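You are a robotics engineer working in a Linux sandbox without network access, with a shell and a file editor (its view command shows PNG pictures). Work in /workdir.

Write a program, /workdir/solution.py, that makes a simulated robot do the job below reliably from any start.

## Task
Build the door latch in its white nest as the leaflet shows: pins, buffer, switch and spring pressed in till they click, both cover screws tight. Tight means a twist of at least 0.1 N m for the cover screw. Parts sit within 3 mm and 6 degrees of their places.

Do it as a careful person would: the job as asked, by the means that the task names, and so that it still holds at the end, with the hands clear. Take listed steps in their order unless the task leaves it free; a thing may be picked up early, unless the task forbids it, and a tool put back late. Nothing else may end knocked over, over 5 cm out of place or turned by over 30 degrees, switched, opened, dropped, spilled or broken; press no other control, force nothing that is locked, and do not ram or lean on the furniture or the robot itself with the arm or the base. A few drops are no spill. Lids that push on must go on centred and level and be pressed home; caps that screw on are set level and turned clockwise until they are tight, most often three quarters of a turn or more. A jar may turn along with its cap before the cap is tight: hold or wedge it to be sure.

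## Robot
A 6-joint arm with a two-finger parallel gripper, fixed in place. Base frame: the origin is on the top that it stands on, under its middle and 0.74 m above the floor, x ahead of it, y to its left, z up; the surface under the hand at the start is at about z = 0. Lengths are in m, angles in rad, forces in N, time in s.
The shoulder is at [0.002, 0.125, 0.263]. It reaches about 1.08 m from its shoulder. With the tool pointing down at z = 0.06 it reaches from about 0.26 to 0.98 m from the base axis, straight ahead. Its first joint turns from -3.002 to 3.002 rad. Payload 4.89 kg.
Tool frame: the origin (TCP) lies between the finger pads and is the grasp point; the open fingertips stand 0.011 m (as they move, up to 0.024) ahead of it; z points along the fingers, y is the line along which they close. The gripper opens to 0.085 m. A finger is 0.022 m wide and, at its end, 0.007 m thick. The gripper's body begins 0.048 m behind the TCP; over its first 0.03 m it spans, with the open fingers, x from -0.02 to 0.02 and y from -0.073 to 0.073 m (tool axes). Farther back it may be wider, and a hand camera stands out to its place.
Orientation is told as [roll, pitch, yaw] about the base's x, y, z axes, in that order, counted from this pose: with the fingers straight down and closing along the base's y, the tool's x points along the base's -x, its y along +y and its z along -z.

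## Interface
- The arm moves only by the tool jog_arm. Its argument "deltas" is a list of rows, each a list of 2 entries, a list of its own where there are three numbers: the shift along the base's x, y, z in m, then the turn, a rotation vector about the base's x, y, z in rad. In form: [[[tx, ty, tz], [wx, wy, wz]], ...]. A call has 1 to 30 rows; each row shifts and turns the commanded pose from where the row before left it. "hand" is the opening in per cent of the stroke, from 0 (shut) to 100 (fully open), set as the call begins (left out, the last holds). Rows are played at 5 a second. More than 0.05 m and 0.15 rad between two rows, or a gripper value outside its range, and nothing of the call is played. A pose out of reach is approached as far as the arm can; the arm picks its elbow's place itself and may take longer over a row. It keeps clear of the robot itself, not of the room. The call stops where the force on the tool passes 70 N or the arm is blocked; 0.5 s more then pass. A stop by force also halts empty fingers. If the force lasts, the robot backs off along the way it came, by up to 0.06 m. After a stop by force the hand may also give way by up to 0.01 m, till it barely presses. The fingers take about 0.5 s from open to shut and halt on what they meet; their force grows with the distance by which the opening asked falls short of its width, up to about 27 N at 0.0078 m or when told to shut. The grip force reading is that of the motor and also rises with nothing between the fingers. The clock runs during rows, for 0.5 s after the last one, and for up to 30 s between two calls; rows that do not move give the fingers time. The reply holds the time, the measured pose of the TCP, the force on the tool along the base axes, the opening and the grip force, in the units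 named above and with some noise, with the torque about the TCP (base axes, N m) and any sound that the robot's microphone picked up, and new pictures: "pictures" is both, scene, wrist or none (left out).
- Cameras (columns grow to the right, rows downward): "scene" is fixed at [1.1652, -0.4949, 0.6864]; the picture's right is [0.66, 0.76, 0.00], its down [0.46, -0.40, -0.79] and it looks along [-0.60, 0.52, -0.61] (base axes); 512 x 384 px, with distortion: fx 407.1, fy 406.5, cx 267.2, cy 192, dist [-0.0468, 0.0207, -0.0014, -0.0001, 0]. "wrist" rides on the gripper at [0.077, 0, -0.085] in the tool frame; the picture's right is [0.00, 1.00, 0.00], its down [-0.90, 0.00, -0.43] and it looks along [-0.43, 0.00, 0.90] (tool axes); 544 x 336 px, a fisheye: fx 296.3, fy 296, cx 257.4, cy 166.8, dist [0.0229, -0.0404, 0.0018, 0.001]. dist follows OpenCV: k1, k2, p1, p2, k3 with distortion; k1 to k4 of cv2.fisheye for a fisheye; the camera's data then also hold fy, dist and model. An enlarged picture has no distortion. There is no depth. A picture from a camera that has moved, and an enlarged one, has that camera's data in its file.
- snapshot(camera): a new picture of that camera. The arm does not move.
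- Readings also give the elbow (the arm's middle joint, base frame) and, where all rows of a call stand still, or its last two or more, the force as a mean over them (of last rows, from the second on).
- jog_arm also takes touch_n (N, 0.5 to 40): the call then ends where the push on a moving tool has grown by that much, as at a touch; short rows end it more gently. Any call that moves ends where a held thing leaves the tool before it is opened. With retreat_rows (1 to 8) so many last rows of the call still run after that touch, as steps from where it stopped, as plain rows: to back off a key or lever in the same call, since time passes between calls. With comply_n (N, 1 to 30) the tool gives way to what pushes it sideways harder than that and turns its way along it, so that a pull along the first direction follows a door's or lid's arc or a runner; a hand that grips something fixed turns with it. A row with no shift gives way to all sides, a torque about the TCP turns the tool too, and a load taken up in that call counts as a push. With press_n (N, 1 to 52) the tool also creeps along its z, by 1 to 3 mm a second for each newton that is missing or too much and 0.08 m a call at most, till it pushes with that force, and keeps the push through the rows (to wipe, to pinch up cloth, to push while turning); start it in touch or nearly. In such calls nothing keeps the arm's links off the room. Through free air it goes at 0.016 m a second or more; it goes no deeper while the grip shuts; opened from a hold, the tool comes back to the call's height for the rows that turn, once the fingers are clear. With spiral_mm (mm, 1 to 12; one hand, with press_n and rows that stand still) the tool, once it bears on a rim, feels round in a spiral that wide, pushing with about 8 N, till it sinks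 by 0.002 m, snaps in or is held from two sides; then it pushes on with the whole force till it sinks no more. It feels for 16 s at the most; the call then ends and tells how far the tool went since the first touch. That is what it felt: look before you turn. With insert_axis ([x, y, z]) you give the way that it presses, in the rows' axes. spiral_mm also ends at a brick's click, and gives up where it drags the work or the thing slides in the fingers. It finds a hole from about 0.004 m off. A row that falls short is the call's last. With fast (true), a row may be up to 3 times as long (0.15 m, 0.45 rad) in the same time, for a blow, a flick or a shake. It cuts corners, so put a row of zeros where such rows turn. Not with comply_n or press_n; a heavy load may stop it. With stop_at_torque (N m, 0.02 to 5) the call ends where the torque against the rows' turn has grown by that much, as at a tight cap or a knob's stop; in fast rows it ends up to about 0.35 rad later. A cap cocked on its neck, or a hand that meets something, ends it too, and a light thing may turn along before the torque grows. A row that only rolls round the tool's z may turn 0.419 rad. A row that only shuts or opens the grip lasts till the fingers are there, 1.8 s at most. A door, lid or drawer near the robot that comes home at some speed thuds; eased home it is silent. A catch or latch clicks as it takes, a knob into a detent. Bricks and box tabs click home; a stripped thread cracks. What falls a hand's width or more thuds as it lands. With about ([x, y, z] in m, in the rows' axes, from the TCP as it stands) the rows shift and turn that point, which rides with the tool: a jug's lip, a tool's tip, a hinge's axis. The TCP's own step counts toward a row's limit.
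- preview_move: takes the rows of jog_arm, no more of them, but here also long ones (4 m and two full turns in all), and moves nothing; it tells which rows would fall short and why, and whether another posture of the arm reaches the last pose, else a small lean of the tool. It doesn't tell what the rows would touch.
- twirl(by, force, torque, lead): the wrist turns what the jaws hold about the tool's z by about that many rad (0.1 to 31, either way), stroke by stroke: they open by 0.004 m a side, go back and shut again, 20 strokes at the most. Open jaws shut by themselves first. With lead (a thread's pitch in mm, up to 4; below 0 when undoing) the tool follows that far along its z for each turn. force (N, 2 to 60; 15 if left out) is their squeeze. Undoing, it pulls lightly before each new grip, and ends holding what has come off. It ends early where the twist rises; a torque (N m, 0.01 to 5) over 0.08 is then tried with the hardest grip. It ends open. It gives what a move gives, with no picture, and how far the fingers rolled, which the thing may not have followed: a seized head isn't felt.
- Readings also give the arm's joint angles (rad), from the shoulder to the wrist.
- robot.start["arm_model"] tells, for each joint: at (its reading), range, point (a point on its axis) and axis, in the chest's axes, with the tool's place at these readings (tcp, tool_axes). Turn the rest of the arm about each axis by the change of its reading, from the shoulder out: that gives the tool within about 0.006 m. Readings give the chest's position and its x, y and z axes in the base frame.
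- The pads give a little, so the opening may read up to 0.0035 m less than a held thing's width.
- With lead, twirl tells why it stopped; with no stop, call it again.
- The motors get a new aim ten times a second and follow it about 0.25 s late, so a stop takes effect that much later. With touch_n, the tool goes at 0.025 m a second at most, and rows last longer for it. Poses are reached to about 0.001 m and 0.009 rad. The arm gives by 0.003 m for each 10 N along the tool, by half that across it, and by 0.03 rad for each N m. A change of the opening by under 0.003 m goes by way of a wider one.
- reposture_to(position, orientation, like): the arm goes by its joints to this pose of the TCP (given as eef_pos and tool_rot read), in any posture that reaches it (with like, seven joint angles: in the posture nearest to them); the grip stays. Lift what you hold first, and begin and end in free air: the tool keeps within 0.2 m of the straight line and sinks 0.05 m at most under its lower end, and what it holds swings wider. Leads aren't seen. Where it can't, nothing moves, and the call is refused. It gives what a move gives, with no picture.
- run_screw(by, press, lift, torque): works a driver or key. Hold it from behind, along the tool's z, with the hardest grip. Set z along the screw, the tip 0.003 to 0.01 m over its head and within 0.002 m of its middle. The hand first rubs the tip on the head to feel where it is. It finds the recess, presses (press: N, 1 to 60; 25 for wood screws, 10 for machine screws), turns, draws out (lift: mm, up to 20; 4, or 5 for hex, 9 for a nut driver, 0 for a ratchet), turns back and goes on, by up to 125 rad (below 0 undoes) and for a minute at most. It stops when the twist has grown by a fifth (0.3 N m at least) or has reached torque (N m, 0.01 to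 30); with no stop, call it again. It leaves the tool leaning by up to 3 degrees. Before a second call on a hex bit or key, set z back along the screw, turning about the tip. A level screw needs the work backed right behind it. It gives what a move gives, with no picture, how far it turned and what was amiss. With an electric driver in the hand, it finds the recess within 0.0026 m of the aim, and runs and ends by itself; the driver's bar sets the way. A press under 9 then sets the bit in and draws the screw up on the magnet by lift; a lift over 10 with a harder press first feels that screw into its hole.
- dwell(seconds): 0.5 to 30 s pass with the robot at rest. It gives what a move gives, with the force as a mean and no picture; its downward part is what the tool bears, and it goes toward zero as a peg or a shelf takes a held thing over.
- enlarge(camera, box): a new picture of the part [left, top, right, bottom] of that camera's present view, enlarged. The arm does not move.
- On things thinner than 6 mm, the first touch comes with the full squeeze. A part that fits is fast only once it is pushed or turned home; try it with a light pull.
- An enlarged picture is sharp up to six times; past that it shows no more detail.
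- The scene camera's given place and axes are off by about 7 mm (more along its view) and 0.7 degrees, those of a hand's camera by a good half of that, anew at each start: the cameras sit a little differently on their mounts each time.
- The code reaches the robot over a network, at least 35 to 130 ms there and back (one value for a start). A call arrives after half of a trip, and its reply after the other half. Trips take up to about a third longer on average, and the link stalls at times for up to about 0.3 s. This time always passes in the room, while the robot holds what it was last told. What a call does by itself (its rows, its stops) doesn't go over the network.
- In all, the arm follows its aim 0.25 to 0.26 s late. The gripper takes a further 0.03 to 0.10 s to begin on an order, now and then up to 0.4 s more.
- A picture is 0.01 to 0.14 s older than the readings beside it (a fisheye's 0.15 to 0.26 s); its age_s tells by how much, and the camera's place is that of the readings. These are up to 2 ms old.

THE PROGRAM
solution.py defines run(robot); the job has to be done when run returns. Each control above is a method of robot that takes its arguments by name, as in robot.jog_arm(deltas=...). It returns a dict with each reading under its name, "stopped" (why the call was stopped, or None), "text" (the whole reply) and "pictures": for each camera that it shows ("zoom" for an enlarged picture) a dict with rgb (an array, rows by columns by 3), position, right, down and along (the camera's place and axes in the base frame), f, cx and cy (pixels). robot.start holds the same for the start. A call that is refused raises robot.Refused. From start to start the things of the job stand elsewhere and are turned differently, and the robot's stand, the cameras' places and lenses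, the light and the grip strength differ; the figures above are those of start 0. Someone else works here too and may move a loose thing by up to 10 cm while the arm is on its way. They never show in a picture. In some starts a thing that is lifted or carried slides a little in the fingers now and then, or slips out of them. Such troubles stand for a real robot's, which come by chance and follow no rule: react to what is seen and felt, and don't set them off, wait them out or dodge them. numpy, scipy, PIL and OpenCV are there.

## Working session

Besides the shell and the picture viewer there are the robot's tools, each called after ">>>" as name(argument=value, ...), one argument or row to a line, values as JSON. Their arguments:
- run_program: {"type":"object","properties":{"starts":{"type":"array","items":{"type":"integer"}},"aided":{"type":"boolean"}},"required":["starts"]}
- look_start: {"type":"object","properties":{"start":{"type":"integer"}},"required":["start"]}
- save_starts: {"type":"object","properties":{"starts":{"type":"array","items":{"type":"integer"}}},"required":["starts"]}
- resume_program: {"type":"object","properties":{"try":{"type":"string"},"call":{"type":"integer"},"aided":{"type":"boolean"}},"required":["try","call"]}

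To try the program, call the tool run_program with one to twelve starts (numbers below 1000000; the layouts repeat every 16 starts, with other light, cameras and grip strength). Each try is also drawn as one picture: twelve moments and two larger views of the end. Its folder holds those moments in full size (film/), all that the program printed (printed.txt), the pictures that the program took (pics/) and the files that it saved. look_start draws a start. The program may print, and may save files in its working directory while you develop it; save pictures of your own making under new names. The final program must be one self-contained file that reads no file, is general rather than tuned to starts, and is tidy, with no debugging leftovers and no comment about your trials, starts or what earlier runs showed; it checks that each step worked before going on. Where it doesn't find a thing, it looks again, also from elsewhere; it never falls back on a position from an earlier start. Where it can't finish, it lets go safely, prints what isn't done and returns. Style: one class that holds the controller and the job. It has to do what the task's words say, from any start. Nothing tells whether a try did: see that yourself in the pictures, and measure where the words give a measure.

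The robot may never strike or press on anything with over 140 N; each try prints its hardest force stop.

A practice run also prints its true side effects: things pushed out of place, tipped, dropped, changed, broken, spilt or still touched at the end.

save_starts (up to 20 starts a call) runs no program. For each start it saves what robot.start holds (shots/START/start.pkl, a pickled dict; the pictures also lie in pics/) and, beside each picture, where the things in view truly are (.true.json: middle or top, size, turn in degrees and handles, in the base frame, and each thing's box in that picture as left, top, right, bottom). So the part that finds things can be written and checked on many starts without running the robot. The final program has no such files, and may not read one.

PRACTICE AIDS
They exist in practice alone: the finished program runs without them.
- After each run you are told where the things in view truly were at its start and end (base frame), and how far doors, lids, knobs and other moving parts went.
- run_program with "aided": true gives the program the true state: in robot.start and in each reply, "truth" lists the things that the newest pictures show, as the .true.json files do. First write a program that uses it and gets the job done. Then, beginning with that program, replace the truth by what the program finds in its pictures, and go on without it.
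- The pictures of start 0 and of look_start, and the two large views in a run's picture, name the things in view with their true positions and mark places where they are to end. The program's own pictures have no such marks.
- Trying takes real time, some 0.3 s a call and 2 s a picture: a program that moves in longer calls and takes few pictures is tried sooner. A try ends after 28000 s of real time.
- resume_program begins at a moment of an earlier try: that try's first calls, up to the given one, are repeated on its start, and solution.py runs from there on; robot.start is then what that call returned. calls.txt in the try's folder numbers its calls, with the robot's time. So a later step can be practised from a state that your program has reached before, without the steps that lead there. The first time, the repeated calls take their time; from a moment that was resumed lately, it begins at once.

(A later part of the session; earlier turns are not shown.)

```bash
cd /workdir; ls; wc -l src/*.py; cat mk.sh; cat src/x_all.py; cat src/dev.py
```

```text
__pycache__
build.py
mk.sh
pics
runs
shots
solution.py
src
start0
tmp
  1086 src/ctrl.py
    93 src/dev.py
   264 src/geom.py
   206 src/parts.py
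   294 src/vision.py
     9 src/x_a.py
    10 src/x_all.py
    23 src/x_b.py
    40 src/x_c.py
    16 src/x_d.py
    25 src/x_e.py
    17 src/x_f.py
    30 src/x_g.py
    23 src/x_h.py
    17 src/x_i.py
    34 src/x_survey.py
  2187 total
#!/bin/bash
# mk.sh experiment [run mark]
echo "RESUME=('/workdir/runs/$2/log.pkl',${3:-0})" > tmp/resume.py
python3 build.py src/geom.py src/vision.py src/parts.py src/ctrl.py src/dev.py tmp/resume.py src/$1.py && python3 -m pyflakes solution.py 2>/dev/null | head; python3 -m py_compile solution.py
def run(robot):
    d=Dev(robot)
    try:
        d.build()
    except Exception:
        d.say(traceback.format_exc()); print(traceback.format_exc()[-600:])
    try:
        r=d.robot.snapshot(camera='scene'); d.say('END',f'real {time.time()-d.t0:.0f} cpu {time.process_time():.0f}')
    finally:
        d.save()
import pickle,time,traceback,os
class Spy:
    def __init__(s,robot):
        s.r=robot; s.start=robot.start; s.Refused=robot.Refused; s.n=0; s.f=open('trace.txt','w'); s.truth=robot.start.get('truth'); s.clock=0; s.calls=[]
    def say(s,*a):
        s.f.write(f'[{s.n} {s.clock:.0f}s] '+' '.join(str(x) for x in a)+'\n'); s.f.flush()
    def __getattr__(s,name):
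        def call(**k):
            r=getattr(s.r,name)(**k); s.n+=1; s.clock=r.get('clock',s.clock)
            if r.get('truth'): s.truth=r['truth']
            skip=('clock','eef_pos','tool_rot','ft_force','torque','width','grasp_force','joint angles','elbow','chest','mean force','joints allow','stops so far')
            extra=[l for l in r['text'].split('\n') if l and not l.startswith(skip)] if name not in('enlarge','snapshot') else []
            s.calls.append((s.n,name,k,{a:b for a,b in r.items() if a not in('pictures','truth')}))
            if extra or r.get('stopped'): s.say('   ',name,{a:(round(b,2) if isinstance(b,float) else b) for a,b in k.items() if a not in('deltas','hand')},'|',' / '.join(extra)[:300],'F',r.get('ft_force'),'w',r.get('width'))
            return r
        return call
def fmt(m):
    return ' '.join(f'{x:.2f}' for x in m[:3,3])+' /'+' '.join(f'{x:.1f}' for x in np.degrees(rotvec(m)))+';'
class Dev(LatchBuilder):
    def __init__(s,robot):
        s.spy=Spy(robot); s.say=s.spy.say; s.views=[]; s.t0=time.time(); s.tag=''; s.marks={}
        s.resumed=robot.start.get('clock',9)>1
        if s.resumed:
            L=pickle.load(open(RESUME[0],'rb')); s.spy.start=L['start']; s.spy.n=RESUME[1]
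        LatchBuilder.__init__(s,s.spy)
        if s.resumed:
            S=L['marks'][RESUME[1]]
            for k,v in pickle.loads(S['all']).items(): setattr(s,k,v)
            s.mount=S['mount']
            for t in [*s.fixed.values(),*s.loose,*s.built]+([s.held] if s.held else []): t.shape=s.shapes[t.kind]
            s.jog([],settle=1)
    def look(s,*a,**k):
        v=LatchBuilder.look(s,*a,**k)
        s.views.append(dict(n=s.spy.n,tag=s.tag,jpg=cv2.imencode('.png',v.rgb)[1],cam=v.cam,tool=v.tool,f=v.f,c=v.c,width=s.held.width if s.held else s.width,truth=s.spy.truth,held=s.held and (s.held.kind,s.held.where.copy())))
        return v
    def state(s):
        things=[*s.fixed.values(),*s.loose,*s.built]+([s.held] if s.held else [])
        for t in things: t.shape=None
        blob=pickle.dumps({k:v for k,v in vars(s).items() if k not in('spy','say','views','t0','marks','robot','shapes','rests','reply','resumed','hand_picture')})
        for t in things: t.shape=s.shapes[t.kind]
        return dict(all=blob,mount=s.mount,given=s.given_mount,arm=s.arm,grey=s.grey,fixed={k:t.where for k,t in s.fixed.items()},loose=[(t.kind,t.where,t.agreement,t.sure) for t in s.loose],built=[(t.kind,t.where) for t in s.built],n=s.spy.n)
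    def mark(s,name):
        s.marks[s.spy.n]=s.state(); s.say('MARK',name,f'real {time.time()-s.t0:.0f} cpu {time.process_time():.0f}')
    def save(s):
        pickle.dump(dict(views=s.views,marks=s.marks,state=s.state(),start=s.robot.start,calls=s.spy.calls),open('log.pkl','wb'))
    def world(s):
        return ' '.join(f"{t.kind}:{t.agreement:.2f}{'!' if t.sure else ''}"+(f"(t{np.degrees(angle_between(t.where[:3,2],UP)):.0f})" if t.where[2,2]<0.99 else '') for t in s.loose)
    def true(s,kind,near):
        name={'driver':'screwdriver'}.get(kind,kind)
        T=[t for t in s.spy.truth or [] if name in t['name']]
        if not T: return None
        t=min(T,key=lambda t:np.linalg.norm(np.array(t['centre'])[:2]*1000-near[:2]))
        return {k:t[k] for k in t if k in('centre','foot_top_z','yaw','tilt')}
def logged(name,before=None,after=None):
    def f(s,*a,**k):
        t=time.process_time(); b=before(s,*a,**k) if before else ''
        try: r=getattr(LatchBuilder,name)(s,*a,**k)
        except Unfinished as e:
            s.say(name,'UNFINISHED',e); raise
        except Slipped:
            s.say(name,'SLIPPED',fmt(s.lost),fmt(s.tool)); raise
        s.say(name,*(after(s,r,b,*a,**k) if after else [r]),f'cpu{time.process_time()-t:.0f}' if time.process_time()-t>1.5 else '')
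        return r
    setattr(Dev,name,f)
def tip(s): return fmt(s.tool@s.held.where) if s.held else 'EMPTY'
logged('survey',after=lambda s,r,b:[fmt(s.fixed['nest'].where),list(s.fixed),s.world()])
logged('search',after=lambda s,r,b,kind,near,effort:[kind,effort,s.world()])
logged('find',lambda s,kind:s.mark('find '+kind),lambda s,r,b,kind:[kind,fmt(r.where),round(r.agreement,2)])
logged('plan',after=lambda s,p,b,part,targets,o,short=0:[part.kind,len(targets),p and (round(float(p.cost),1),fmt(p.hold.tool),p.opening)])
logged('pick',after=lambda s,r,b,part,plan:[r,round(s.width,1)])
logged('close_on',after=lambda s,r,b,kind,grasp,hold:[r,round(s.width,1),hold.width,fmt(inv(grasp)@s.tool)])
logged('look_at_hold',lambda s,**k:s.held.where.copy(),lambda s,r,w,**k:[fmt(pose(-w[:3,3])@s.held.where@inv(w)@pose(w[:3,3])),round(r,2)])
logged('lower',after=lambda s,r,b,step,target:[r,s.held and fmt(inv(target)@s.tool@s.held.where),s.force,s.clicked])
logged('press_home',after=lambda s,r,b,*a:[round(r,2),s.clicked])
logged('inspect',after=lambda s,r,b,kind,target,heights:[r is not None and fmt(inv(target)@r),s.true(kind,target[:3,3])])
for n in 'set_in restage set_down put_aside take_driver return_driver drive sits'.split(): logged(n)
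logged('free_turn',after=lambda s,r,b,t:[fmt(r[0]),round(r[1],2)])
logged('find_block',after=lambda s,r,b:[fmt(r),s.true('driver',r[:3,3])])
logged('gauge_tip',after=lambda s,r,b,spot:[fmt(s.held.where)])
logged('engage',after=lambda s,r,b,first,level:[round(r,2),'level',round(level,2),fmt(inv(first)@s.tool@s.held.where),s.force])
logged('stroke',after=lambda s,r,b,first,span:[r,fmt(inv(first)@s.tool@s.held.where),round(s.swept(first),2),round(s.twist(),3),s.force])
logged('install',after=lambda s,r,b,step:['DONE',step.kind,f'real {time.time()-s.t0:.0f} cpu {time.process_time():.0f}'])
_travel=LatchBuilder.travel
def travel(s,goal):
    r=_travel(s,goal)
    if not r: s.say('travel failed',fmt(goal))
    return r
Dev.travel=travel
def move(s,goal,tolerance=0.7):
    n=s.spy.n; r=LatchBuilder.move(s,goal,tolerance)
    if s.spy.n-n>7 or not r: s.say('move',r,s.spy.n-n,tolerance)
    return r
Dev.move=move
```

```bash
cd /workdir; sed -n 1,420p src/ctrl.py
```

```text
from parts import *

STILL, DOWN = [[0, 0, 0], [0, 0, 0]], [0, 0, -1]
ON_TABLE, LEANING = (3, 3, 0.05, 1e-4, 1e-4, 0.1), (4, 4, 4, 0.25, 0.25, 0.15)
WHOLE_TABLE = [(x * side, 125 * side - 15) for side in (1, -1) for x in (-330, -110, 110, 330)]
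TIGHT = 0.22
LOW_THINGS = 58
MARGINS = {"leaflet": 9, "tool": 6, "stand": 5, "tray": 1.5, "nest": 0.8}


class Unfinished(Exception):
    """A step that could not be done."""


class Slipped(Exception):
    """The fingers have lost what they held."""


class LatchBuilder:
    """Drives the arm and builds the latch."""

    def __init__(self, robot):
        self.robot = robot
        self.shapes = kit_shapes()
        self.rests = {kind: resting_poses(self.shapes[kind]) for kind in GRIPS}
        self.clicked, self.lost, self.failures = False, None, []
        self.note(robot.start)
        self.measure_arm(robot.start)
        self.hand_picture = make_view(robot.start["pictures"]["wrist"])
        self.given_mount = inv(self.tool) @ self.hand_picture.cam
        self.mount = self.given_mount.copy()
        self.opening = STROKE
        self.grey = None
        self.fixed = {"stand": self.thing("stand", np.eye(4))}
        self.loose, self.built, self.held = [], [], None

    def thing(self, kind, where, agreement=1.0):
        return Bag(kind=kind, shape=self.shapes[kind], where=where, agreement=agreement, sure=False)

    # ----- readings and kinematics -----

    def note(self, reply):
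        """Takes the readings of a reply over."""
        self.reply = reply
        self.tool = pose(np.array(reply["eef_pos"]) * 1000)
        self.tool[:3, :3] = Rotation.from_euler("xyz", reply["tool_rot"]).as_matrix() @ FINGERS_DOWN[:3, :3]
        self.force = np.array(reply["ft_force"], float)
        self.width = reply["width"] * 1000
        self.clicked |= any(sound in reply.get("heard", "") for sound in ("snap", "click"))
        return reply

    def measure_arm(self, start):
        """The lengths of the arm's links, from its model."""
        model = start["arm_model"]
        points = np.array(model["point"]) * 1000 + np.array(start["chest position"]) * 1000
        tcp = (np.array(model["tcp"]) + start["chest position"]) * 1000
        side, out, down = np.array(model["axis"][1]), -np.array(model["axis"][5]), np.array(model["axis"][6])

        def across(v):
            return np.linalg.norm(v - (v @ side) * side)

        self.arm = Bag(foot=points[0], offset=(points[6] - points[0]) @ side, upper=across(points[3] - points[1]),
                       fore=across(points[4] - points[3]), wrist=(points[6] - points[4]) @ out,
                       hand=(tcp - points[4]) @ down)

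    def posture(self, tool):
        """The arm, elbow up, with its tool at this pose; None where it does not reach.

        `reach` and `play` tell in mm how far the arm's stretch and its other joints are from their limits;
        `links` are the arm's pieces as (end, end, radius)."""
        arm = self.arm
        wrist = tool[:3, 3] - arm.hand * tool[:3, 2]
        radius = np.linalg.norm((wrist - arm.foot)[:2])
        if radius < arm.offset + 20:
            return None
        swing = heading(wrist - arm.foot) - np.arcsin(arm.offset / radius)
        out, side = np.array([np.cos(swing), np.sin(swing), 0]), np.array([-np.sin(swing), np.cos(swing), 0])
        link = unit(np.cross(tool[:3, 2], side))
        knuckle = wrist - arm.wrist * link
        r, h = (knuckle - arm.foot) @ out, knuckle[2] - arm.foot[2]
        span = np.hypot(r, h)
        if not (r > 0 and 100 < span < arm.upper + arm.fore):
            return None
        rise = np.arctan2(h, r) + np.arccos((arm.upper ** 2 + span ** 2 - arm.fore ** 2) / (2 * arm.upper * span))
        upper, shift = arm.upper * (np.cos(rise) * out + np.sin(rise) * UP), arm.offset * side
        roll = np.arctan2(np.cross(-link, tool[:3, 0]) @ tool[:3, 2], -link @ tool[:3, 0])
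        links = ((wrist, knuckle, 58), (knuckle, knuckle - shift, 58), (knuckle - shift, arm.foot + upper, 72),
                 (arm.foot + shift + upper, arm.foot + shift + 0.4 * upper, 72))
        to_pole = min(line_gap(POLE, a * (1, 1, 0), b * (1, 1, 0)) - thickness for a, b, thickness in links[1:3])
        reach = min(span - 160, arm.upper + arm.fore - 3 - span, upper @ out + 260, to_pole)
        play = 60 * min(3.03 - abs(roll), 0.98 - abs(tool[:3, 2] @ side), swing + 2.1)
        return Bag(roll=roll, span=span, links=links, reach=reach, play=play)

    # ----- keeping clear -----

    def obstacles(self, without=None, near=None):
        """Points (x, y, z, margin) on all known things: many of them near a place, and fewer all over."""
        clouds = []
        for thing in [*self.fixed.values(), *self.built, *self.loose]:
            if thing is not without:
                cloud = apply(thing.where, thing.shape.cloud)
                clouds.append(np.column_stack([cloud, np.full(len(cloud), MARGINS.get(thing.kind, 0.0))]))
        points = np.vstack(clouds)
        rough = points[(points[:, 2] > LOW_THINGS) | (np.arange(len(points)) % 7 == 0)]
        fine = rough if near is None else points[np.linalg.norm(points[:, :2] - near[:2], axis=1) < 60]
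        return Bag(fine=fine, rough=rough[rough[:, 2] > 8], tall=rough[rough[:, 2] > LOW_THINGS][::3])

    def clearance(self, tool, boxes, obstacles, least=-99.0, reserve=5.0):
        """How far the hand and arm stay from the table and the obstacles; it stops looking below `least`."""
        arm = self.posture(tool)
        if arm is None or min(arm.reach, arm.play) < reserve:
            return -99.0
        up = tool[2, :3]
        gap = min(tool[2, 3] + np.minimum(up * low, up * high)[[0, 2]].sum() - abs(up[1]) * high[1] - 1.5 * margin
                  for low, high, margin in boxes)
        for points, group in ((obstacles.fine, boxes[:2]), (obstacles.rough, boxes[2:])):
            if gap < least:
                return gap
            local = points.copy()
            local[:, :3] = (points[:, :3] - tool[:3, 3]) @ tool[:3, :3]
            local[:, 1] = np.abs(local[:, 1])
            local = local[(local[:, 1] < 100) & (np.abs(local[:, 0]) < 130)]
            gap = min([gap] + [box_gap(local, low, high) - margin for low, high, margin in group])
        if gap < least:
            return gap
        return min([gap] + [min(line_gap(obstacles.tall, a, b), min(a[2], b[2]) - LOW_THINGS) - radius
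                            for a, b, radius in arm.links])

    def hazard(self, tool, boxes, obstacles):
        """What speaks against a pose of the tool; infinite where it is out of reach or touches something."""
        gap = self.clearance(tool, boxes, obstacles, 0.4)
        if gap < 0.4:
            return np.inf
        arm = self.posture(tool)
        return (4 * np.exp(-gap / 1.2) + 3 * angle_between(tool[:3, 2], -UP) + 0.1 * abs(arm.roll)
                + 2 * max(abs(arm.roll) - 2.5, 0) + max(arm.span - 785, 185 - arm.span, 0) / 20)

    # ----- moving -----

    def jog(self, goals, settle=0, **options):
        """Plays a list of tool poses, each within one row's limits of the one before; False if it was stopped."""
        rows, last = [], self.tool
        for goal in goals:
            rows.append([((goal[:3, 3] - last[:3, 3]) / 1000).tolist(), rotvec(goal @ inv(last)).tolist()])
            last = goal
        rows += [STILL] * settle
        for first in range(0, len(rows), 30):
            self.note(self.robot.jog_arm(deltas=rows[first:first + 30], hand=self.opening / STROKE * 100, **options))
            if self.held and self.width < 1.5:
                under = self.tool @ self.held.where
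                self.held, self.lost = None, flat(*under[:2, 3], self.floors(under[:3, 3])[0], heading(under[:3, 0]))
                raise Slipped
            if self.reply["stopped"] or "out of reach" in self.reply["text"]:
                return False
        return True

    @staticmethod
    def line(start, goal, step=48.0):
        """Poses along the straight way from start to goal."""
        shift, turn = goal[:3, 3] - start[:3, 3], rotvec(goal @ inv(start))
        count = int(np.ceil(max(np.linalg.norm(shift) / step, np.linalg.norm(turn) / 0.145, 1)))
        return [shifted(turned(start, turn * k / count, start[:3, 3]), shift * k / count) for k in range(1, count + 1)]

    def arc(self, start, goal):
        """Poses from start to goal that swing round the robot's foot and keep the wrist within its range."""
        foot = self.arm.foot * (1, 1, 0)
        ends = []
        for tool in (start, goal):
            state = self.posture(tool)
            roll = state.roll if state else self.reply["joint angles"][-1]
            azimuth = heading(tool[:3, 3] - foot)
            local = flat(0, 0, 0, -azimuth) @ shifted(tool, -foot) @ flat(0, 0, 0, -roll)
            ends.append((azimuth, roll, local))
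        (a0, r0, l0), (a1, r1, l1) = ends
        shift, turn = l1[:3, 3] - l0[:3, 3], rotvec(l1 @ inv(l0))
        for count in itertools.count(max(1, int(abs(r1 - r0 - a1 + a0) / 0.2))):
            goals = [shifted(flat(0, 0, 0, a0 + (a1 - a0) * s) @ shifted(turned(l0, turn * s, l0[:3, 3]), shift * s)
                             @ flat(0, 0, 0, r0 + (r1 - r0) * s), foot) for s in np.linspace(0, 1, count + 1)]
            if all(len(self.line(a, b)) == 1 for a, b in zip(goals, goals[1:])):
                return goals[1:]

    def raised(self, tool, height):
        """The pose lifted to at least this height, and drawn into the arm's reach."""
        tool = shifted(tool, (0, 0, max(height - tool[2, 3], 0)))
        outward = (tool[:3, 3] - self.arm.foot) * (1, 1, 0)
        step = unit(outward) * (10 if np.linalg.norm(outward) < 450 else -10)
        for _ in range(25):
            arm = self.posture(tool)
            if arm and arm.reach > 4:
                break
            tool = shifted(tool, step)
        return tool

    def room(self, tool, obstacles, least=-99.0, reserve=0.0):
        """The clearance of the hand as it is now, and of what it holds."""
        openings = sorted((self.width, self.width if self.held else self.opening))
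        gap = self.clearance(tool, hand_boxes(*openings), obstacles, least, reserve)
        if self.held and gap >= least:
            where, hull = tool @ self.held.where, self.held.shape.hull
            local = np.column_stack([apply(inv(where), obstacles.rough[:, :3]), obstacles.rough[:, 3]])
            gap = min(gap, apply(where, hull)[:, 2].min(), box_gap(local, hull.min(0), hull.max(0)))
        return gap

    def route(self, goal):
        """The lowest way to a pose that keeps clear of everything, the more so away from its ends; None if none does."""
        obstacles = self.obstacles()
        ends = [(end, self.room(end, obstacles) - 1) for end in (self.tool, goal)]

        def clear(tool, slope):
            wanted = np.clip(min(gap + slope * remoteness(tool, end) for end, gap in ends), 0.3, 14)
            return remoteness(tool, self.tool) < 12 or self.room(tool, obstacles, wanted) >= wanted

        for slope, height in itertools.product((0.08, 0), (0, 80, 100, 150, 220, 290, 360)):
            first, last = self.raised(self.tool, height), self.raised(goal, height)
            path = self.line(self.tool, first) + [first] + self.arc(first, last) + [last] + self.line(last, goal)
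            if all(clear(between, slope) for a, b in zip([self.tool] + path, path) for between in self.line(a, b, 20)):
                return path
        return None

    def travel(self, goal):
        """Goes to a pose through free air; False if there is no way, or if it was stopped and has gone back."""
        start, path = self.tool, self.route(goal)
        if path and not self.jog(path, settle=2):
            path = [start] + path
            last = int(np.argmin([remoteness(self.tool, passed) for passed in path]))
            back = path[:max(last, 1)][::-1]
            self.jog(self.line(self.tool, back[0]) + back[1:], settle=2)
            return False
        return bool(path)

    def move(self, goal, tolerance=0.7):
        """Goes straight to a pose till the fingertips, or what they hold, are within the tolerance on each axis."""
        point = self.held.where[:3, 3] if self.held else (0, 0, tip_reach(self.opening))
        for _ in range(14):
            error = np.abs(apply(goal, point) - apply(self.tool, point))
            if np.all(error < tolerance) and np.linalg.norm(rotvec(goal @ inv(self.tool))) < 0.02:
                break
            if not self.jog(self.line(self.tool, goal, 5), 2, touch_n=6):
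                return False
        return True

    def feel(self, goal, force, step=2.5):
        """Goes gently towards a pose till it meets a force; True if it met none."""
        return self.jog(self.line(self.tool, goal, step), 2, touch_n=force)

    def press(self, force, rows=5, **options):
        self.jog([], rows, press_n=force, insert_axis=DOWN, **options)

    def rise(self, height=40):
        self.jog(self.line(self.tool, self.raised(shifted(self.tool, height * UP), 0), 12), settle=2)

    def set_opening(self, opening):
        self.opening = float(np.clip(opening, 0, STROKE))
        self.jog([], settle=3)

    # ----- looking -----

    def look(self, points, margin=8.0):
        """An enlarged picture of the hand camera that holds these points."""
        self.hand_picture.cam = self.tool @ self.mount
        uv = project(self.hand_picture, np.array(points))
        pad = margin * pixels_per_mm(self.hand_picture, np.mean(points, 0))
        h, w = self.hand_picture.rgb.shape[:2]
        half = np.clip(np.ptp(uv, axis=0).max() / 2 + pad, 40, h / 2 - 1)
        centre = np.clip((uv.min(0) + uv.max(0)) / 2, half, (w - 1 - half, h - 1 - half))
        box = np.round(np.r_[centre - half, centre + half]).astype(int).tolist()
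        view = make_view(self.robot.enlarge(camera="wrist", box=box)["pictures"]["zoom"])
        view.tool = view.cam @ inv(self.given_mount)
        view.tool[:3, 3] = self.tool[:3, 3]
        view.cam = view.tool @ self.mount
        view.tone = None if self.grey is None else tones(view, self.grey)
        opening = self.held.width if self.held else self.width
        view.screens = [(self.shapes["finger"], view.tool @ flat(0, 0, 0, side) @ flat(0, opening / 2, tip_reach(opening))
                         @ LEAFLET_UP) for side in (0, np.pi)]
        return view

    def aim(self, target, distance, azimuth, tilt, rise=0.1, aside=0.0):
        """The tool's pose from which the camera sees a point `tilt` off the vertical, `rise` above its middle."""
        along = self.mount[:3, 2]
        squint = np.arctan2(-along[0], along[2]) - rise
        tool = flat(0, 0, 0, azimuth) @ pose(turn=(0, squint - tilt, 0)) @ FINGERS_DOWN
        ray = np.array([np.cos(azimuth) * np.sin(tilt), np.sin(azimuth) * np.sin(tilt), -np.cos(tilt)])
        return shifted(tool, np.asarray(target) - distance * ray - apply(tool, self.mount[:3, 3]) + aside * tool[:3, 1])

    def go_to_see(self, target, distance, tilts=(0.35, 0.1, 0.6, 0.85), azimuth=None, avoid=(), **aiming):
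        """Brings the camera to where it has a free view of a point, from another side than the views to avoid."""
        obstacles = self.obstacles()
        outward = heading(target - self.arm.foot)
        options = []
        for rank, tilt in enumerate(tilts):
            for side in outward + np.radians(np.arange(-180, 180, 20)):
                tool = self.aim(target, distance, side, tilt, **aiming)
                eye = apply(tool, self.mount[:3, 3])
                if self.room(tool, obstacles, 15, 5) < 15:
                    continue
                arm = self.posture(tool)
                cost = rank + max(arm.span - 770, 260 - arm.span, 0) / 30 + 0.3 * abs(arm.roll)
                cost += 0 if azimuth is None else 2 * abs(wrap(side - azimuth))
                cost += 5 * sum(max(0.55 - angle_between(eye - target, view.cam[:3, 3] - target), 0) * 4 for view in avoid)
                cost += 10 * (line_gap(obstacles.rough, eye, target + 45 * unit(eye - target)) < 10)
                options.append((cost, tool))
        return any(self.travel(tool) for _, tool in sorted(options, key=lambda option: option[0])[:6])

    # ----- finding the fixed things -----

    def maps(self, views, hue):
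        return [(view, likeness(tones(view, table_colour([view]) if view.tool is None else self.grey), hue))
                for view in views]

    def find_nest(self):
        """Finds the nest in the scene camera's picture, and then from above."""
        scene = make_view(self.robot.start["pictures"]["scene"])
        for _ in range(3):
            rough = locate(self.maps([scene], None), patch(70, 47, NEST_TOP), rim(98, 75, NEST_TOP), self.arm.foot,
                           1100, 8, np.radians(np.arange(0, 180, 7.5)))[1][:3, 3]
            self.jog(self.line(self.tool, self.raised(self.tool, 340)))
            if self.go_to_see(rough, 440, (0.05, 0.25, 0.45), rise=0.2):
                view = self.look([rough], 130)
                found = [fit(self.shapes["nest"], where, [view], (3, 3, 8, 1e-4, 1e-4, 0.1), (4, 3, 2, 1.5, 1))
                         for _, where in match(self.shapes["nest"], spun(np.eye(4), 120), [view], rough, 70, 1.5)[:6]]
                best = max(found, key=lambda item: item.agreement)
                if best.agreement > 0.5:
                    self.fixed["nest"] = self.thing("nest", shifted(best.where, (0, 0, -best.where[2, 3])))
                    return scene, view
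            scene = make_view(self.robot.snapshot(camera="scene")["pictures"]["scene"])
        raise Unfinished("the nest was not found")

    def overview(self, spots):
        """Pictures from high above of these places in the nest's frame."""
        views = []
        for spot in spots:
            centre = apply(self.fixed["nest"].where, (*spot, 0))
            if np.linalg.norm((centre - self.arm.foot)[:2]) > 110 and self.go_to_see(
                    centre, 450, (0.05, 0.2, 0.35, 0.5, 0.65), rise=0.2):
                views.append(self.look([centre], 160))
        return views

    def find_furniture(self, views):
        """Finds the leaflet, the tray and the screwdriver in its block, all of which the arm must spare."""
        nest, close = self.fixed["nest"].where, [view for view in views if view.tool is not None]

        def sheet(half, foot):
            return np.array([(x, z * 135 / 265 - 96.5, z) for z in range(40, 250, 40) for x in (-half, half)]
                            + [(x, foot * 135 / 265 - 96.5, max(foot, 0)) for x in np.linspace(-half, half, 14)])

        found = {}
        paper = [(view, cv2.morphologyEx(white, cv2.MORPH_CLOSE, np.ones((int(view.f[0] / 15),) * 2, np.uint8)))
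                 for view, white in self.maps(views, None)]
        score, where = locate(paper, sheet(203, 8), sheet(222, -24), nest[:3, 3], 600, 5, np.radians(np.arange(0, 360, 2)))
        found["leaflet"] = score, [where @ LEAFLET_UP]
        score, where = locate(self.maps(close, HUES["tray"]), patch(78, 38, TRAY_TOP), rim(92, 52, TRAY_TOP),
                              nest[:3, 3], 500, 4, np.radians(np.arange(0, 180, 5)))
        found["tray"] = score, [where, where @ flat(0, 0, 0, np.pi)]
        score, where = locate(self.maps(views, HUES["tool"]), np.vstack([patch(15, 15, z) for z in (130, 170, 210)]),
                              rim(34, 34, 170), nest[:3, 3], 600, 5, [0])
        where = locate(self.maps(close, HUES["block"]), rim(46, 29, 69), rim(62, 44, 70), where[:3, 3], 25, 2.5,
                       np.radians(np.arange(0, 180, 4)))[1]
        found["tool"] = score, [where]
        for kind, (score, poses) in found.items():
            if score > 0.2:
                fits = [fit(self.shapes[kind], where, close, (9, 9, 1e-3, 1e-5, 1e-5, 0.06), (12, 8, 6, 4, 3, 2, 1.5))
                        for where in poses]
                self.fixed[kind] = self.thing(kind, max(fits, key=lambda item: item.agreement).where)

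    def calibrate(self, views):
        """Looks at the nest from several sides and works out its pose and how the camera really sits."""
        nest = self.fixed["nest"]
        centre = apply(nest.where, (0, 0, NEST_TOP))
        outward, close = heading(centre - self.arm.foot), []
        for azimuth, aside, tilt in ((-1.5, 0, 0.35), (0, 95, 0.3), (0, -95, 0.3), (1.5, 0, 0.55)):
            if self.go_to_see(centre, 230, (tilt, 0.15), outward + azimuth, aside=aside):
                close.append(self.look(apply(nest.where, rim(78, 55, NEST_TOP)), 6))
        best, dice = None, np.random.default_rng(0)
        for attempt in range(24):
            guess = self.given_mount @ pose(dice.normal(0, 5, 3) * (attempt > 1))
            found = fit_with_camera(nest.shape, nest.where @ flat(0, 0, 0, np.pi * attempt), views + close, guess,
                                    self.given_mount, (30, 30, 0.2, 1e-5, 1e-5, 0.3))
            best = max(best or found, found, key=lambda item: item.agreement)
            if attempt > 2 and attempt % 2 and best.agreement > 0.8:
                break
        if len(close) < 3 or best.agreement < 0.6:
            raise Unfinished("the nest was not seen well enough")
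        nest.where, self.mount = best.where, best.mount
        for view in views + close:
            self.remount(view)

    def remount(self, view):
        view.cam = view.tool @ self.mount

    # ----- finding the parts -----

    def mask(self, view, things):
        """Takes the pixels of these things, and of the fingers, out of a picture's free part."""
        taken = [silhouette(view, shape, where, 3) for shape, where in view.screens]
        for thing in things:
            if thing.kind in ("nest", "tray") or thing.kind == "frame" and any(thing is t for t in self.built):
                taken.append(drawn_edges(view, thing.shape, thing.where, 3.5))
            else:
                taken.append(silhouette(view, thing.shape, thing.where, 3 + MARGINS.get(thing.kind, 0)))
        view.free = 1 - np.any(taken, 0).astype(np.float32)

    def floors(self, centre, reach=5):
        """The heights of the surfaces that a thing near this point may lie on."""
        points = plan_grid(pose(centre), reach, reach, reach / 2).reshape(-1, 3)
        levels = np.zeros(len(points))
        for thing in [*self.fixed.values(), *self.built]:
            if thing.kind not in ("leaflet", "stand"):
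                levels = np.maximum(levels, thing.where[2, 3] + top_of(thing.shape, apply(inv(thing.where), points)))
        heights, counts = np.unique(levels.round(1), return_counts=True)
        return heights[counts > 2] if counts.max() > 2 else heights[:1]

    def colour_share(self, kind, views, where):
        """How well the colour at a pose suits a kind of part."""
        shares = []
        for view in views:
            tone = view.tone[silhouette(view, self.shapes[kind], where, 0)][None]
            if tone.size:
                if kind in HUES:
                    shares.append(min(3 * likeness(tone, HUES[kind]).mean(), 1))
                else:
```

```bash
cd /workdir; sed -n 420,760p src/ctrl.py
```

```text
                else:
                    grey = np.interp(np.linalg.norm(tone[..., 1:], axis=2), (0.12, 0.22), (1, 0))
                    shade = {"buffer": (1, 0), "claw": (1, 0.7), "pin": (0.6, 1), "screw": (0.6, 1)}.get(kind, (1, 1))
                    shares.append((grey * np.interp(tone[..., 0], (-0.7, -0.4), shade)).mean())
        return np.mean(shares) if shares else 0.0

    def best_fit(self, kind, poses, views, slack=ON_TABLE):
        """The best of the fits that begin at these poses, as a thing."""
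        others = [(thing.shape, thing.where) for thing in self.fixed.values() if thing.kind in ("nest", "tray")]
        fits = [fit(self.shapes[kind], where, views, slack, (2, 1.5, 1, 0.7, 0.5), others=others) for where in poses]
        for item in fits:
            item.evidence += 5 * (item.where[2, 2] > 0.95)
        best = max(fits, key=lambda item: item.evidence)
        thing = self.thing(kind, best.where, best.agreement * min(1, 0.4 + self.colour_share(kind, views, best.where)))
        thing.evidence = best.evidence
        thing.sure = thing.agreement > 0.52 and any(np.linalg.norm((view.cam - best.where)[:3, 3]) < 300 for view in views)
        return thing

    def likeliest(self, kind, poses, views):
        """The best fit of a part that lies level; near other things, where that fits badly, of one that leans."""
        thing = self.best_fit(kind, poses, views)
        middle = apply(thing.where, thing.shape.middle)
        top = self.floors(middle, thing.shape.radius + 5)[-1]
        if thing.agreement < 0.7 and top > 0 and len(views) > 1:
            ray = (views[0].cam[:3, 3] - middle) / (views[0].cam[2, 3] - middle[2])
            poses = [shifted(thing.where, (height - thing.where[2, 3]) * ray) for height in np.arange(0, top + 9, 5)] + poses
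            leaning = self.best_fit(kind, poses, views, LEANING)
            thing = leaning if leaning.agreement > thing.agreement + 0.1 else thing
        return thing

    def recognise(self, kind, views, centre):
        """The likeliest pose of a small part near a point."""
        shape, poses = self.shapes[kind], []
        step = float(np.clip(1.6 / pixels_per_mm(views[0], centre), 0.4, 0.8))
        for floor in self.floors(centre):
            for rank, rest in enumerate(self.rests[kind]):
                count = 1 if shape.round and abs(rest[2, 2]) > 0.99 else 24
                found = match(shape, spun(shifted(rest, (0, 0, floor)), count), views, centre, shape.radius * 0.8, step)
                poses += [(score * (1 if rank else 1.2), where) for score, where in found[:2]]
        poses = [where for _, where in sorted(poses, key=lambda item: -item[0])[:6]]
        poses += [where for where in self.sockets(kind) if np.linalg.norm(where[:2, 3] - centre[:2]) < 10]
        return self.likeliest(kind, poses, views)

    def sockets(self, kind):
        """The poses in which a round part can stand in a hole of the tray."""
        if "tray" not in self.fixed or kind not in SHANKS:
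            return []
        radius, length = SHANKS[kind]
        holes = [(x, y, TRAY_TOP) for x, y, bore in TRAY_HOLES if bore > radius]
        holes += [(*p, BUSH_TOP) for p in BUSHES if kind == "screw"]
        return [self.fixed["tray"].where @ flat(x, y, top - length) for x, y, top in holes]

    def covering(self, views, point, margin):
        """The views that show a point, and all within `margin` mm of it."""
        return [view for view in views
                if in_picture(view, project(view, point), margin * pixels_per_mm(view, point))
                and sample(view.open, project(view, point)[None, None])[0, 0] > 0.5]

    def update(self, views, wanted):
        """Brings the list of loose parts up to date with these pictures; the wanted kinds are sought all over them."""
        for view in views:
            view.tone = tones(view, self.grey)
            self.mask(view, [thing for thing in self.fixed.values() if thing.kind not in ("nest", "tray")])
            view.open = view.free
        spots, kept = [], []
        for thing in self.loose:
            middle = apply(thing.where, thing.shape.middle)
            seeing = self.covering(views, middle, 0.6 * thing.shape.radius)
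            if not seeing:
                kept.append(thing)
            elif thing.kind in SHANKS:
                spots.append((0.059, middle))
            elif thing.kind in FACES:
                kept += [t for t in [self.likeliest(thing.kind, [thing.where], seeing)] if t.agreement > 0.5]
        self.loose = kept
        missing = [step.kind for step in STEPS[len(self.built):]]
        for kind in missing:
            if not any(thing.kind == kind for thing in self.loose):
                if kind in FACES and kind in wanted:
                    self.spot_large(kind, views)
                elif kind in SMALL and kind in HUES:
                    self.spot_coloured(kind, views)
        for view in views:
            self.mask(view, [*self.fixed.values(), *self.built, *self.loose])
            spots += [(strength, on_plane(view, pixel, 12)) for strength, pixel in busy_spots(view)]
        spots += [(0.05, where[:3, 3]) for where in self.sockets("screw")]
        thorough = any(kind in wanted for kind in SHANKS)
        self.spot_grey([spot for spot in spots if thorough or spot[0] > 0.055], [k for k in SHANKS if k in missing], views)

    def spot_coloured(self, kind, views):
        """Looks for a small part where the pictures have most of its colour."""
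        spots = []
        for view in views:
            scale = pixels_per_mm(view, on_plane(view, np.array(view.rgb.shape[1::-1]) / 2, 0))
            colour = cv2.GaussianBlur(likeness(view.tone, HUES[kind]) * view.open, (0, 0), 3 * scale)
            _, peak, _, pixel = cv2.minMaxLoc(colour)
            if peak > 0.2:
                spots.append((peak, on_plane(view, pixel, 10)))
        for _, centre in sorted(spots, key=lambda spot: -spot[0])[:3]:
            seeing = self.covering(views, centre, 5)
            thing = seeing and self.recognise(kind, seeing, centre)
            if thing and thing.agreement > 0.3:
                self.loose.append(thing)
                return

    def spot_large(self, kind, views):
        """Looks for a large part all over the pictures."""
        shape, found = self.shapes[kind], []
        for view in views:
            self.mask(view, [*self.fixed.values(), *self.built, *self.loose])
            centre = on_plane(view, np.array(view.rgb.shape[1::-1]) / 2, 0)
            span = 0.6 * len(view.rgb) / pixels_per_mm(view, centre)
            found += match(shape, spun(np.eye(4), int(shape.radius * 1.4)), [view], centre, span, 1.8, FACES[kind])[:1]
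        fits = [self.likeliest(kind, [where], seeing) for _, where in sorted(found, key=lambda item: -item[0])[:4]
                for seeing in [self.covering(views, apply(where, shape.middle), 0)] if seeing]
        self.loose += sorted((thing for thing in fits if thing.agreement > 0.45), key=lambda thing: -thing.agreement)[:1]

    def spot_grey(self, spots, kinds, views):
        """Tries these kinds of part at each (strength, place); a strong spot is kept even if they fit it badly."""
        tried = []
        for strength, centre in sorted(spots, key=lambda spot: -spot[0]):
            seeing = self.covering(views, centre, 5)
            if not seeing or len(tried) > 30 or any(np.linalg.norm((centre - other)[:2]) < 5 for other in tried):
                continue
            if any(np.linalg.norm((apply(thing.where, thing.shape.cloud) - centre)[:, :2], axis=1).min() < 4
                   for thing in self.loose):
                continue
            tried.append(centre)
            found = [self.recognise(kind, seeing, centre) for kind in kinds
                     if self.colour_share(kind, seeing, flat(*centre[:2])) > 0.3]
            found = [thing for thing in found if thing.sure or thing.agreement > (0.3 if strength > 0.06 else 0.6)]
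            if found:
                thing = max(found, key=lambda item: item.evidence)
                if all(self.apart(thing, other) for other in self.loose + self.built):
                    self.loose.append(thing)

    @staticmethod
    def apart(thing, other):
        """Whether two things take up different room."""
        points = (thing.shape.cloud + thing.shape.centre) / 2
        return inside(other.shape, apply(inv(other.where) @ thing.where, points)).mean() < 0.1

    def survey(self):
        """Finds the nest, the furniture and the parts."""
        scene, top = self.find_nest()
        views = [top] + self.overview(WHOLE_TABLE)
        self.grey = table_colour(views)
        self.find_furniture(views + [scene])
        self.calibrate([top])
        for view in views:
            self.remount(view)
        self.find_furniture(views + [scene])
        self.find_block()
        self.update(views, GRIPS)

    def search(self, kind, near, effort):
        """Looks for a part that is not where it was: first round that place, then over ever more of the table."""
        if effort == 0 and near is not None:
            x, y = apply(inv(self.fixed["nest"].where), near)[:2]
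            spots = [(x, y)]
        else:
            xs, ys = ((-330, -110, 110, 330), (110, -140)) if effort < 2 else ((-440, -220, 0, 220, 440), (190, -30, -250))
            spots = [(x * (-1) ** row, y) for row, y in enumerate(ys) for x in xs]
        self.update(self.overview(spots), [kind])

    def find(self, kind):
        """A loose part of this kind, seen from close by."""
        effort, near, earlier = 0, None, []
        if self.lost is not None:
            self.loose.append(self.thing(kind, self.lost, 3))
            self.lost = None
        for _ in range(14):
            options = [thing for thing in self.loose if thing.kind == kind
                       or {kind, thing.kind} == {"pin", "screw"} and not thing.sure]
            if not options:
                if effort == 3:
                    break
                self.search(kind, near, effort)
                effort += 1
                continue
            guess = max(options, key=lambda thing: thing.agreement + thing.sure + 0.3 * (thing.kind == kind))
            centre, radius, views = apply(guess.where, guess.shape.middle), guess.shape.radius, []
            for _ in range(2 if kind in SMALL or self.floors(centre, radius)[-1] > 0 else 1):
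                if self.go_to_see(centre, 175 + radius, avoid=views + earlier):
                    views.append(self.look([centre], radius + (20 if guess.agreement < 3 else 35)))
            self.loose = [thing for thing in self.loose if views or thing is not guess]
            self.update(views, [kind])
            earlier = views
            here = [thing for thing in self.loose if np.linalg.norm(apply(thing.where, thing.shape.middle) - centre) < 15]
            for thing in here:
                if thing.kind == kind and thing.sure:
                    return thing
            self.loose = [thing for thing in self.loose if thing.sure or not any(thing is other for other in here)]
            near = centre if guess.kind == kind and guess.agreement > 0.55 else near
        raise Unfinished(f"no {kind} was found")

    # ----- taking and carrying -----

    def plan(self, part, targets, options, short=0.0):
        """The best of these holds with which the part can be picked up and brought to one of the target poses.

        Where the fingers have no room there, they may stop `short` above it."""
        spins = spun(np.eye(4), 24 if part.shape.round else 1)
        own = np.column_stack([part.shape.cloud, np.zeros(len(part.shape.cloud))])
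        best = Bag(cost=np.inf)
        rooms = {}

        def hazard(tool, boxes):
            key = tuple((apply(tool, (0, 0, 15))[:2] / 25).round())
            if key not in rooms:
                rooms[key] = self.obstacles(part, np.array(key) * 25)
            return self.hazard(tool, boxes, rooms[key]) + 3 * sum(remoteness(tool, bad) < 30 for bad in self.failures)

        for hold in options:
            if hold.cost > best.cost - 1:
                break
            tools = [tool for tool in (part.where @ spin @ hold.tool for spin in spins)
                     if tool[2, 2] < -0.3 and abs(tool[2, 1]) < 0.4]
            if not tools:
                continue
            local = np.column_stack([apply(inv(hold.tool), own[:, :3]), own[:, 3]])
            local[:, 1] = np.abs(local[:, 1])
            if any(box_gap(local, low, high + 0.6 * UP) < 0.6 for low, high, _ in hand_boxes(hold.width + 2, hold.width + 6)):
                continue
            cost, spare, pick = min(((hazard(tool, hand_boxes(hold.width, hold.width + spare)) + (spare < 9) * 0.6, spare, tool)
                                     for tool in tools for spare in (9, 5)), key=lambda item: item[0])
            if hold.cost + cost < best.cost:
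                boxes = hand_boxes(hold.width, hold.width + hold.spare)
                more, target = min(((hazard(shifted(target, height * UP) @ hold.tool, boxes) + 1.5 * (height > 0), target)
                                    for target in targets for height in {0, short}), key=lambda item: item[0])
                if hold.cost + cost + more < best.cost:
                    best = Bag(cost=hold.cost + cost + more, hold=hold, pick=pick, opening=hold.width + spare, target=target)
        return best if best.cost < np.inf else None

    def pick(self, part, plan):
        """Takes a last look at the part, grips it and lifts it; True if it is in the hand."""
        self.opening = plan.opening
        self.failures.append(plan.pick)
        if not self.travel(self.raised(shifted(plan.pick, 42 * UP), 0)):
            return False
        seen = self.best_fit(part.kind, [part.where], [self.look(apply(part.where, part.shape.hull))], (1, 1, *ON_TABLE[2:]))
        if seen.agreement < 0.45:
            return False
        grasp = seen.where @ inv(part.where) @ plan.pick
        if part.shape.round and abs(part.where[2, 2]) > 0.99:
            grasp = shifted(plan.pick, (seen.where - part.where)[:3, 3])
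        if not (self.move(shifted(grasp, 28 * UP), 2) and self.close_on(part.kind, grasp, plan.hold)):
            self.rise()
            return False
        self.failures.pop()
        self.loose = [thing for thing in self.loose if thing is not part]
        self.rise(36)
        return True

    def close_on(self, kind, grasp, hold):
        """Lowers the open fingers round a thing and shuts them; True if they hold something of the right width."""
        opening = self.opening
        if not (self.feel(grasp, 4, 5) and self.move(grasp, (0.6, 0.6, 0.45))):
            if (self.tool - grasp)[2, 3] > 1.3:
                return False
            self.jog([shifted(self.tool, 1.5 * UP)], settle=2)
        if hold.width > 5:
            self.set_opening(hold.width - 1.5)
        self.set_opening(0)
        if self.width < 2 or abs(self.width - hold.width) > hold.slack:
            self.set_opening(opening)
            return False
        miss = (inv(self.tool) @ grasp)[:3, 3] * (1, 0, 1)
        self.held = Bag(kind=kind, shape=self.shapes[kind], where=shifted(inv(hold.tool), miss), width=hold.width,
                        spare=hold.spare, origin=grasp @ inv(hold.tool), meant=inv(hold.tool))
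        return True

    def look_at_hold(self, gauged=False):
        """Finds how the thing sits in the fingers, in which it may have slid or swung."""
        held = self.held
        view = self.look(apply(self.tool @ held.where, held.shape.points), 10)
        fits = []
        pads = (0, 0, tip_reach(held.width) - 5)
        tilts = np.arange(-2, 3) * min(0.14, 5 / held.shape.radius)
        for tilt, slide in [(0, 0), *itertools.product(tilts, (0,) if gauged else (-3, 0, 2, 4, 6, 9))]:
            guess = shifted(turned(held.where, (0, tilt, 0), pads), slide * -self.tool[2, :3])
            fits.append(fit(held.shape, view.tool @ guess, [view], (1, 0.3, 0.15 if gauged or not fits else 1, 0.015, 0.04, 0.015),
                            (1.5, 1, 0.7, 0.5, 0.5), view.tool))
        found = max(fits, key=lambda item: item.agreement + 0.1 * (item is fits[0]))
        if found.agreement > 0.4:
            held.where = inv(view.tool) @ found.where
        return found.agreement

    def carrying(self, target, height):
        """The tool's pose that holds the thing this high over its target."""
        return shifted(target, height * UP) @ inv(self.held.where)

    def height_over(self, target):
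        return (self.tool @ self.held.where)[2, 3] - target[2, 3]

    def release(self):
        """Lets go and draws the hand up."""
        opening, self.lost, self.held = self.width + self.held.spare, self.tool @ self.held.where, None
        self.set_opening(opening)
        self.rise()

    def set_down(self, targets):
        """Sets the held part down at the handiest of these poses on the table, or else on whatever is under it."""
        obstacles, boxes = self.obstacles(), hand_boxes(self.width, self.width + self.held.spare)
        for target in sorted(targets, key=lambda where: self.hazard(self.carrying(where, 2), boxes, obstacles))[:3]:
            if self.travel(self.carrying(target, 20)):
                break
        self.feel(shifted(self.tool, -(apply(self.tool @ self.held.where, self.held.shape.hull)[:, 2].min() + 6) * UP), 3)
        self.release()

    def free_spot(self, part=None):
        """A place on the table in easy reach, with room all round, and beyond it for a leaning hand."""
        spots = plan_grid(self.fixed["nest"].where @ flat(0, -30), 270, 180, 30).reshape(-1, 3)
        taken = self.obstacles(part)
        room = cKDTree(taken.fine[:, :2]).query(spots[:, :2])[0]
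        beyond = cKDTree(taken.tall[:, :2]).query((spots + 200 * unit(spots))[:, :2])[0]
        return spots[np.argmax(np.minimum(room, 110) + np.minimum(beyond, 170) - np.abs(np.linalg.norm(spots, axis=1) - 480) / 6)]

    def laid_out(self, shape, attitude, spot):
        """Poses in which a shape, turned like this, touches the table at a spot; if it lies, its foot is to the robot."""
        poses = [shifted(where, (*(spot - apply(where, shape.middle))[:2], -apply(where, shape.hull)[:, 2].min()))
                 for where in spun(attitude, 12)]
        return [where for where in poses if abs(where[2, 2]) > 0.9 or abs(wrap(heading(where[:3, 2]) - heading(spot))) < 0.6]

    def put_aside(self):
        """Sets the held part down in the open, as it lay before."""
        self.rise()
        self.set_down(self.laid_out(self.held.shape, self.held.origin, self.free_spot()))

    def restage(self, part):
        """Moves a part that cannot go to its place as it lies into the open, and sets it as upright as can be."""
        spot, shape = self.free_spot(part), part.shape
        least = part.where[2, 2] + (0.1 if np.linalg.norm(apply(part.where, shape.middle) - spot) < 50 else -0.3)
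        ways = [(rest, holds(part.kind)) for rest in self.rests[part.kind][shape.round:]
                if rest[2, 2] > least and not 0.35 < rest[2, 2] < 0.95]
        if least > part.where[2, 2]:
            axis = unit(np.cross(part.where[:3, 2] + 0.01 * part.where[:3, 1], UP))
            ways += [(pose(turn=angle * axis) @ part.where, rough_holds(part)) for angle in (1.5, 1.1)]
        for attitude, options in ways + [(part.where, rough_holds(part))]:
            targets = [where @ spin for where in self.laid_out(shape, attitude, spot)
                       for spin in spun(np.eye(4), 4 if shape.round else 1)]
```

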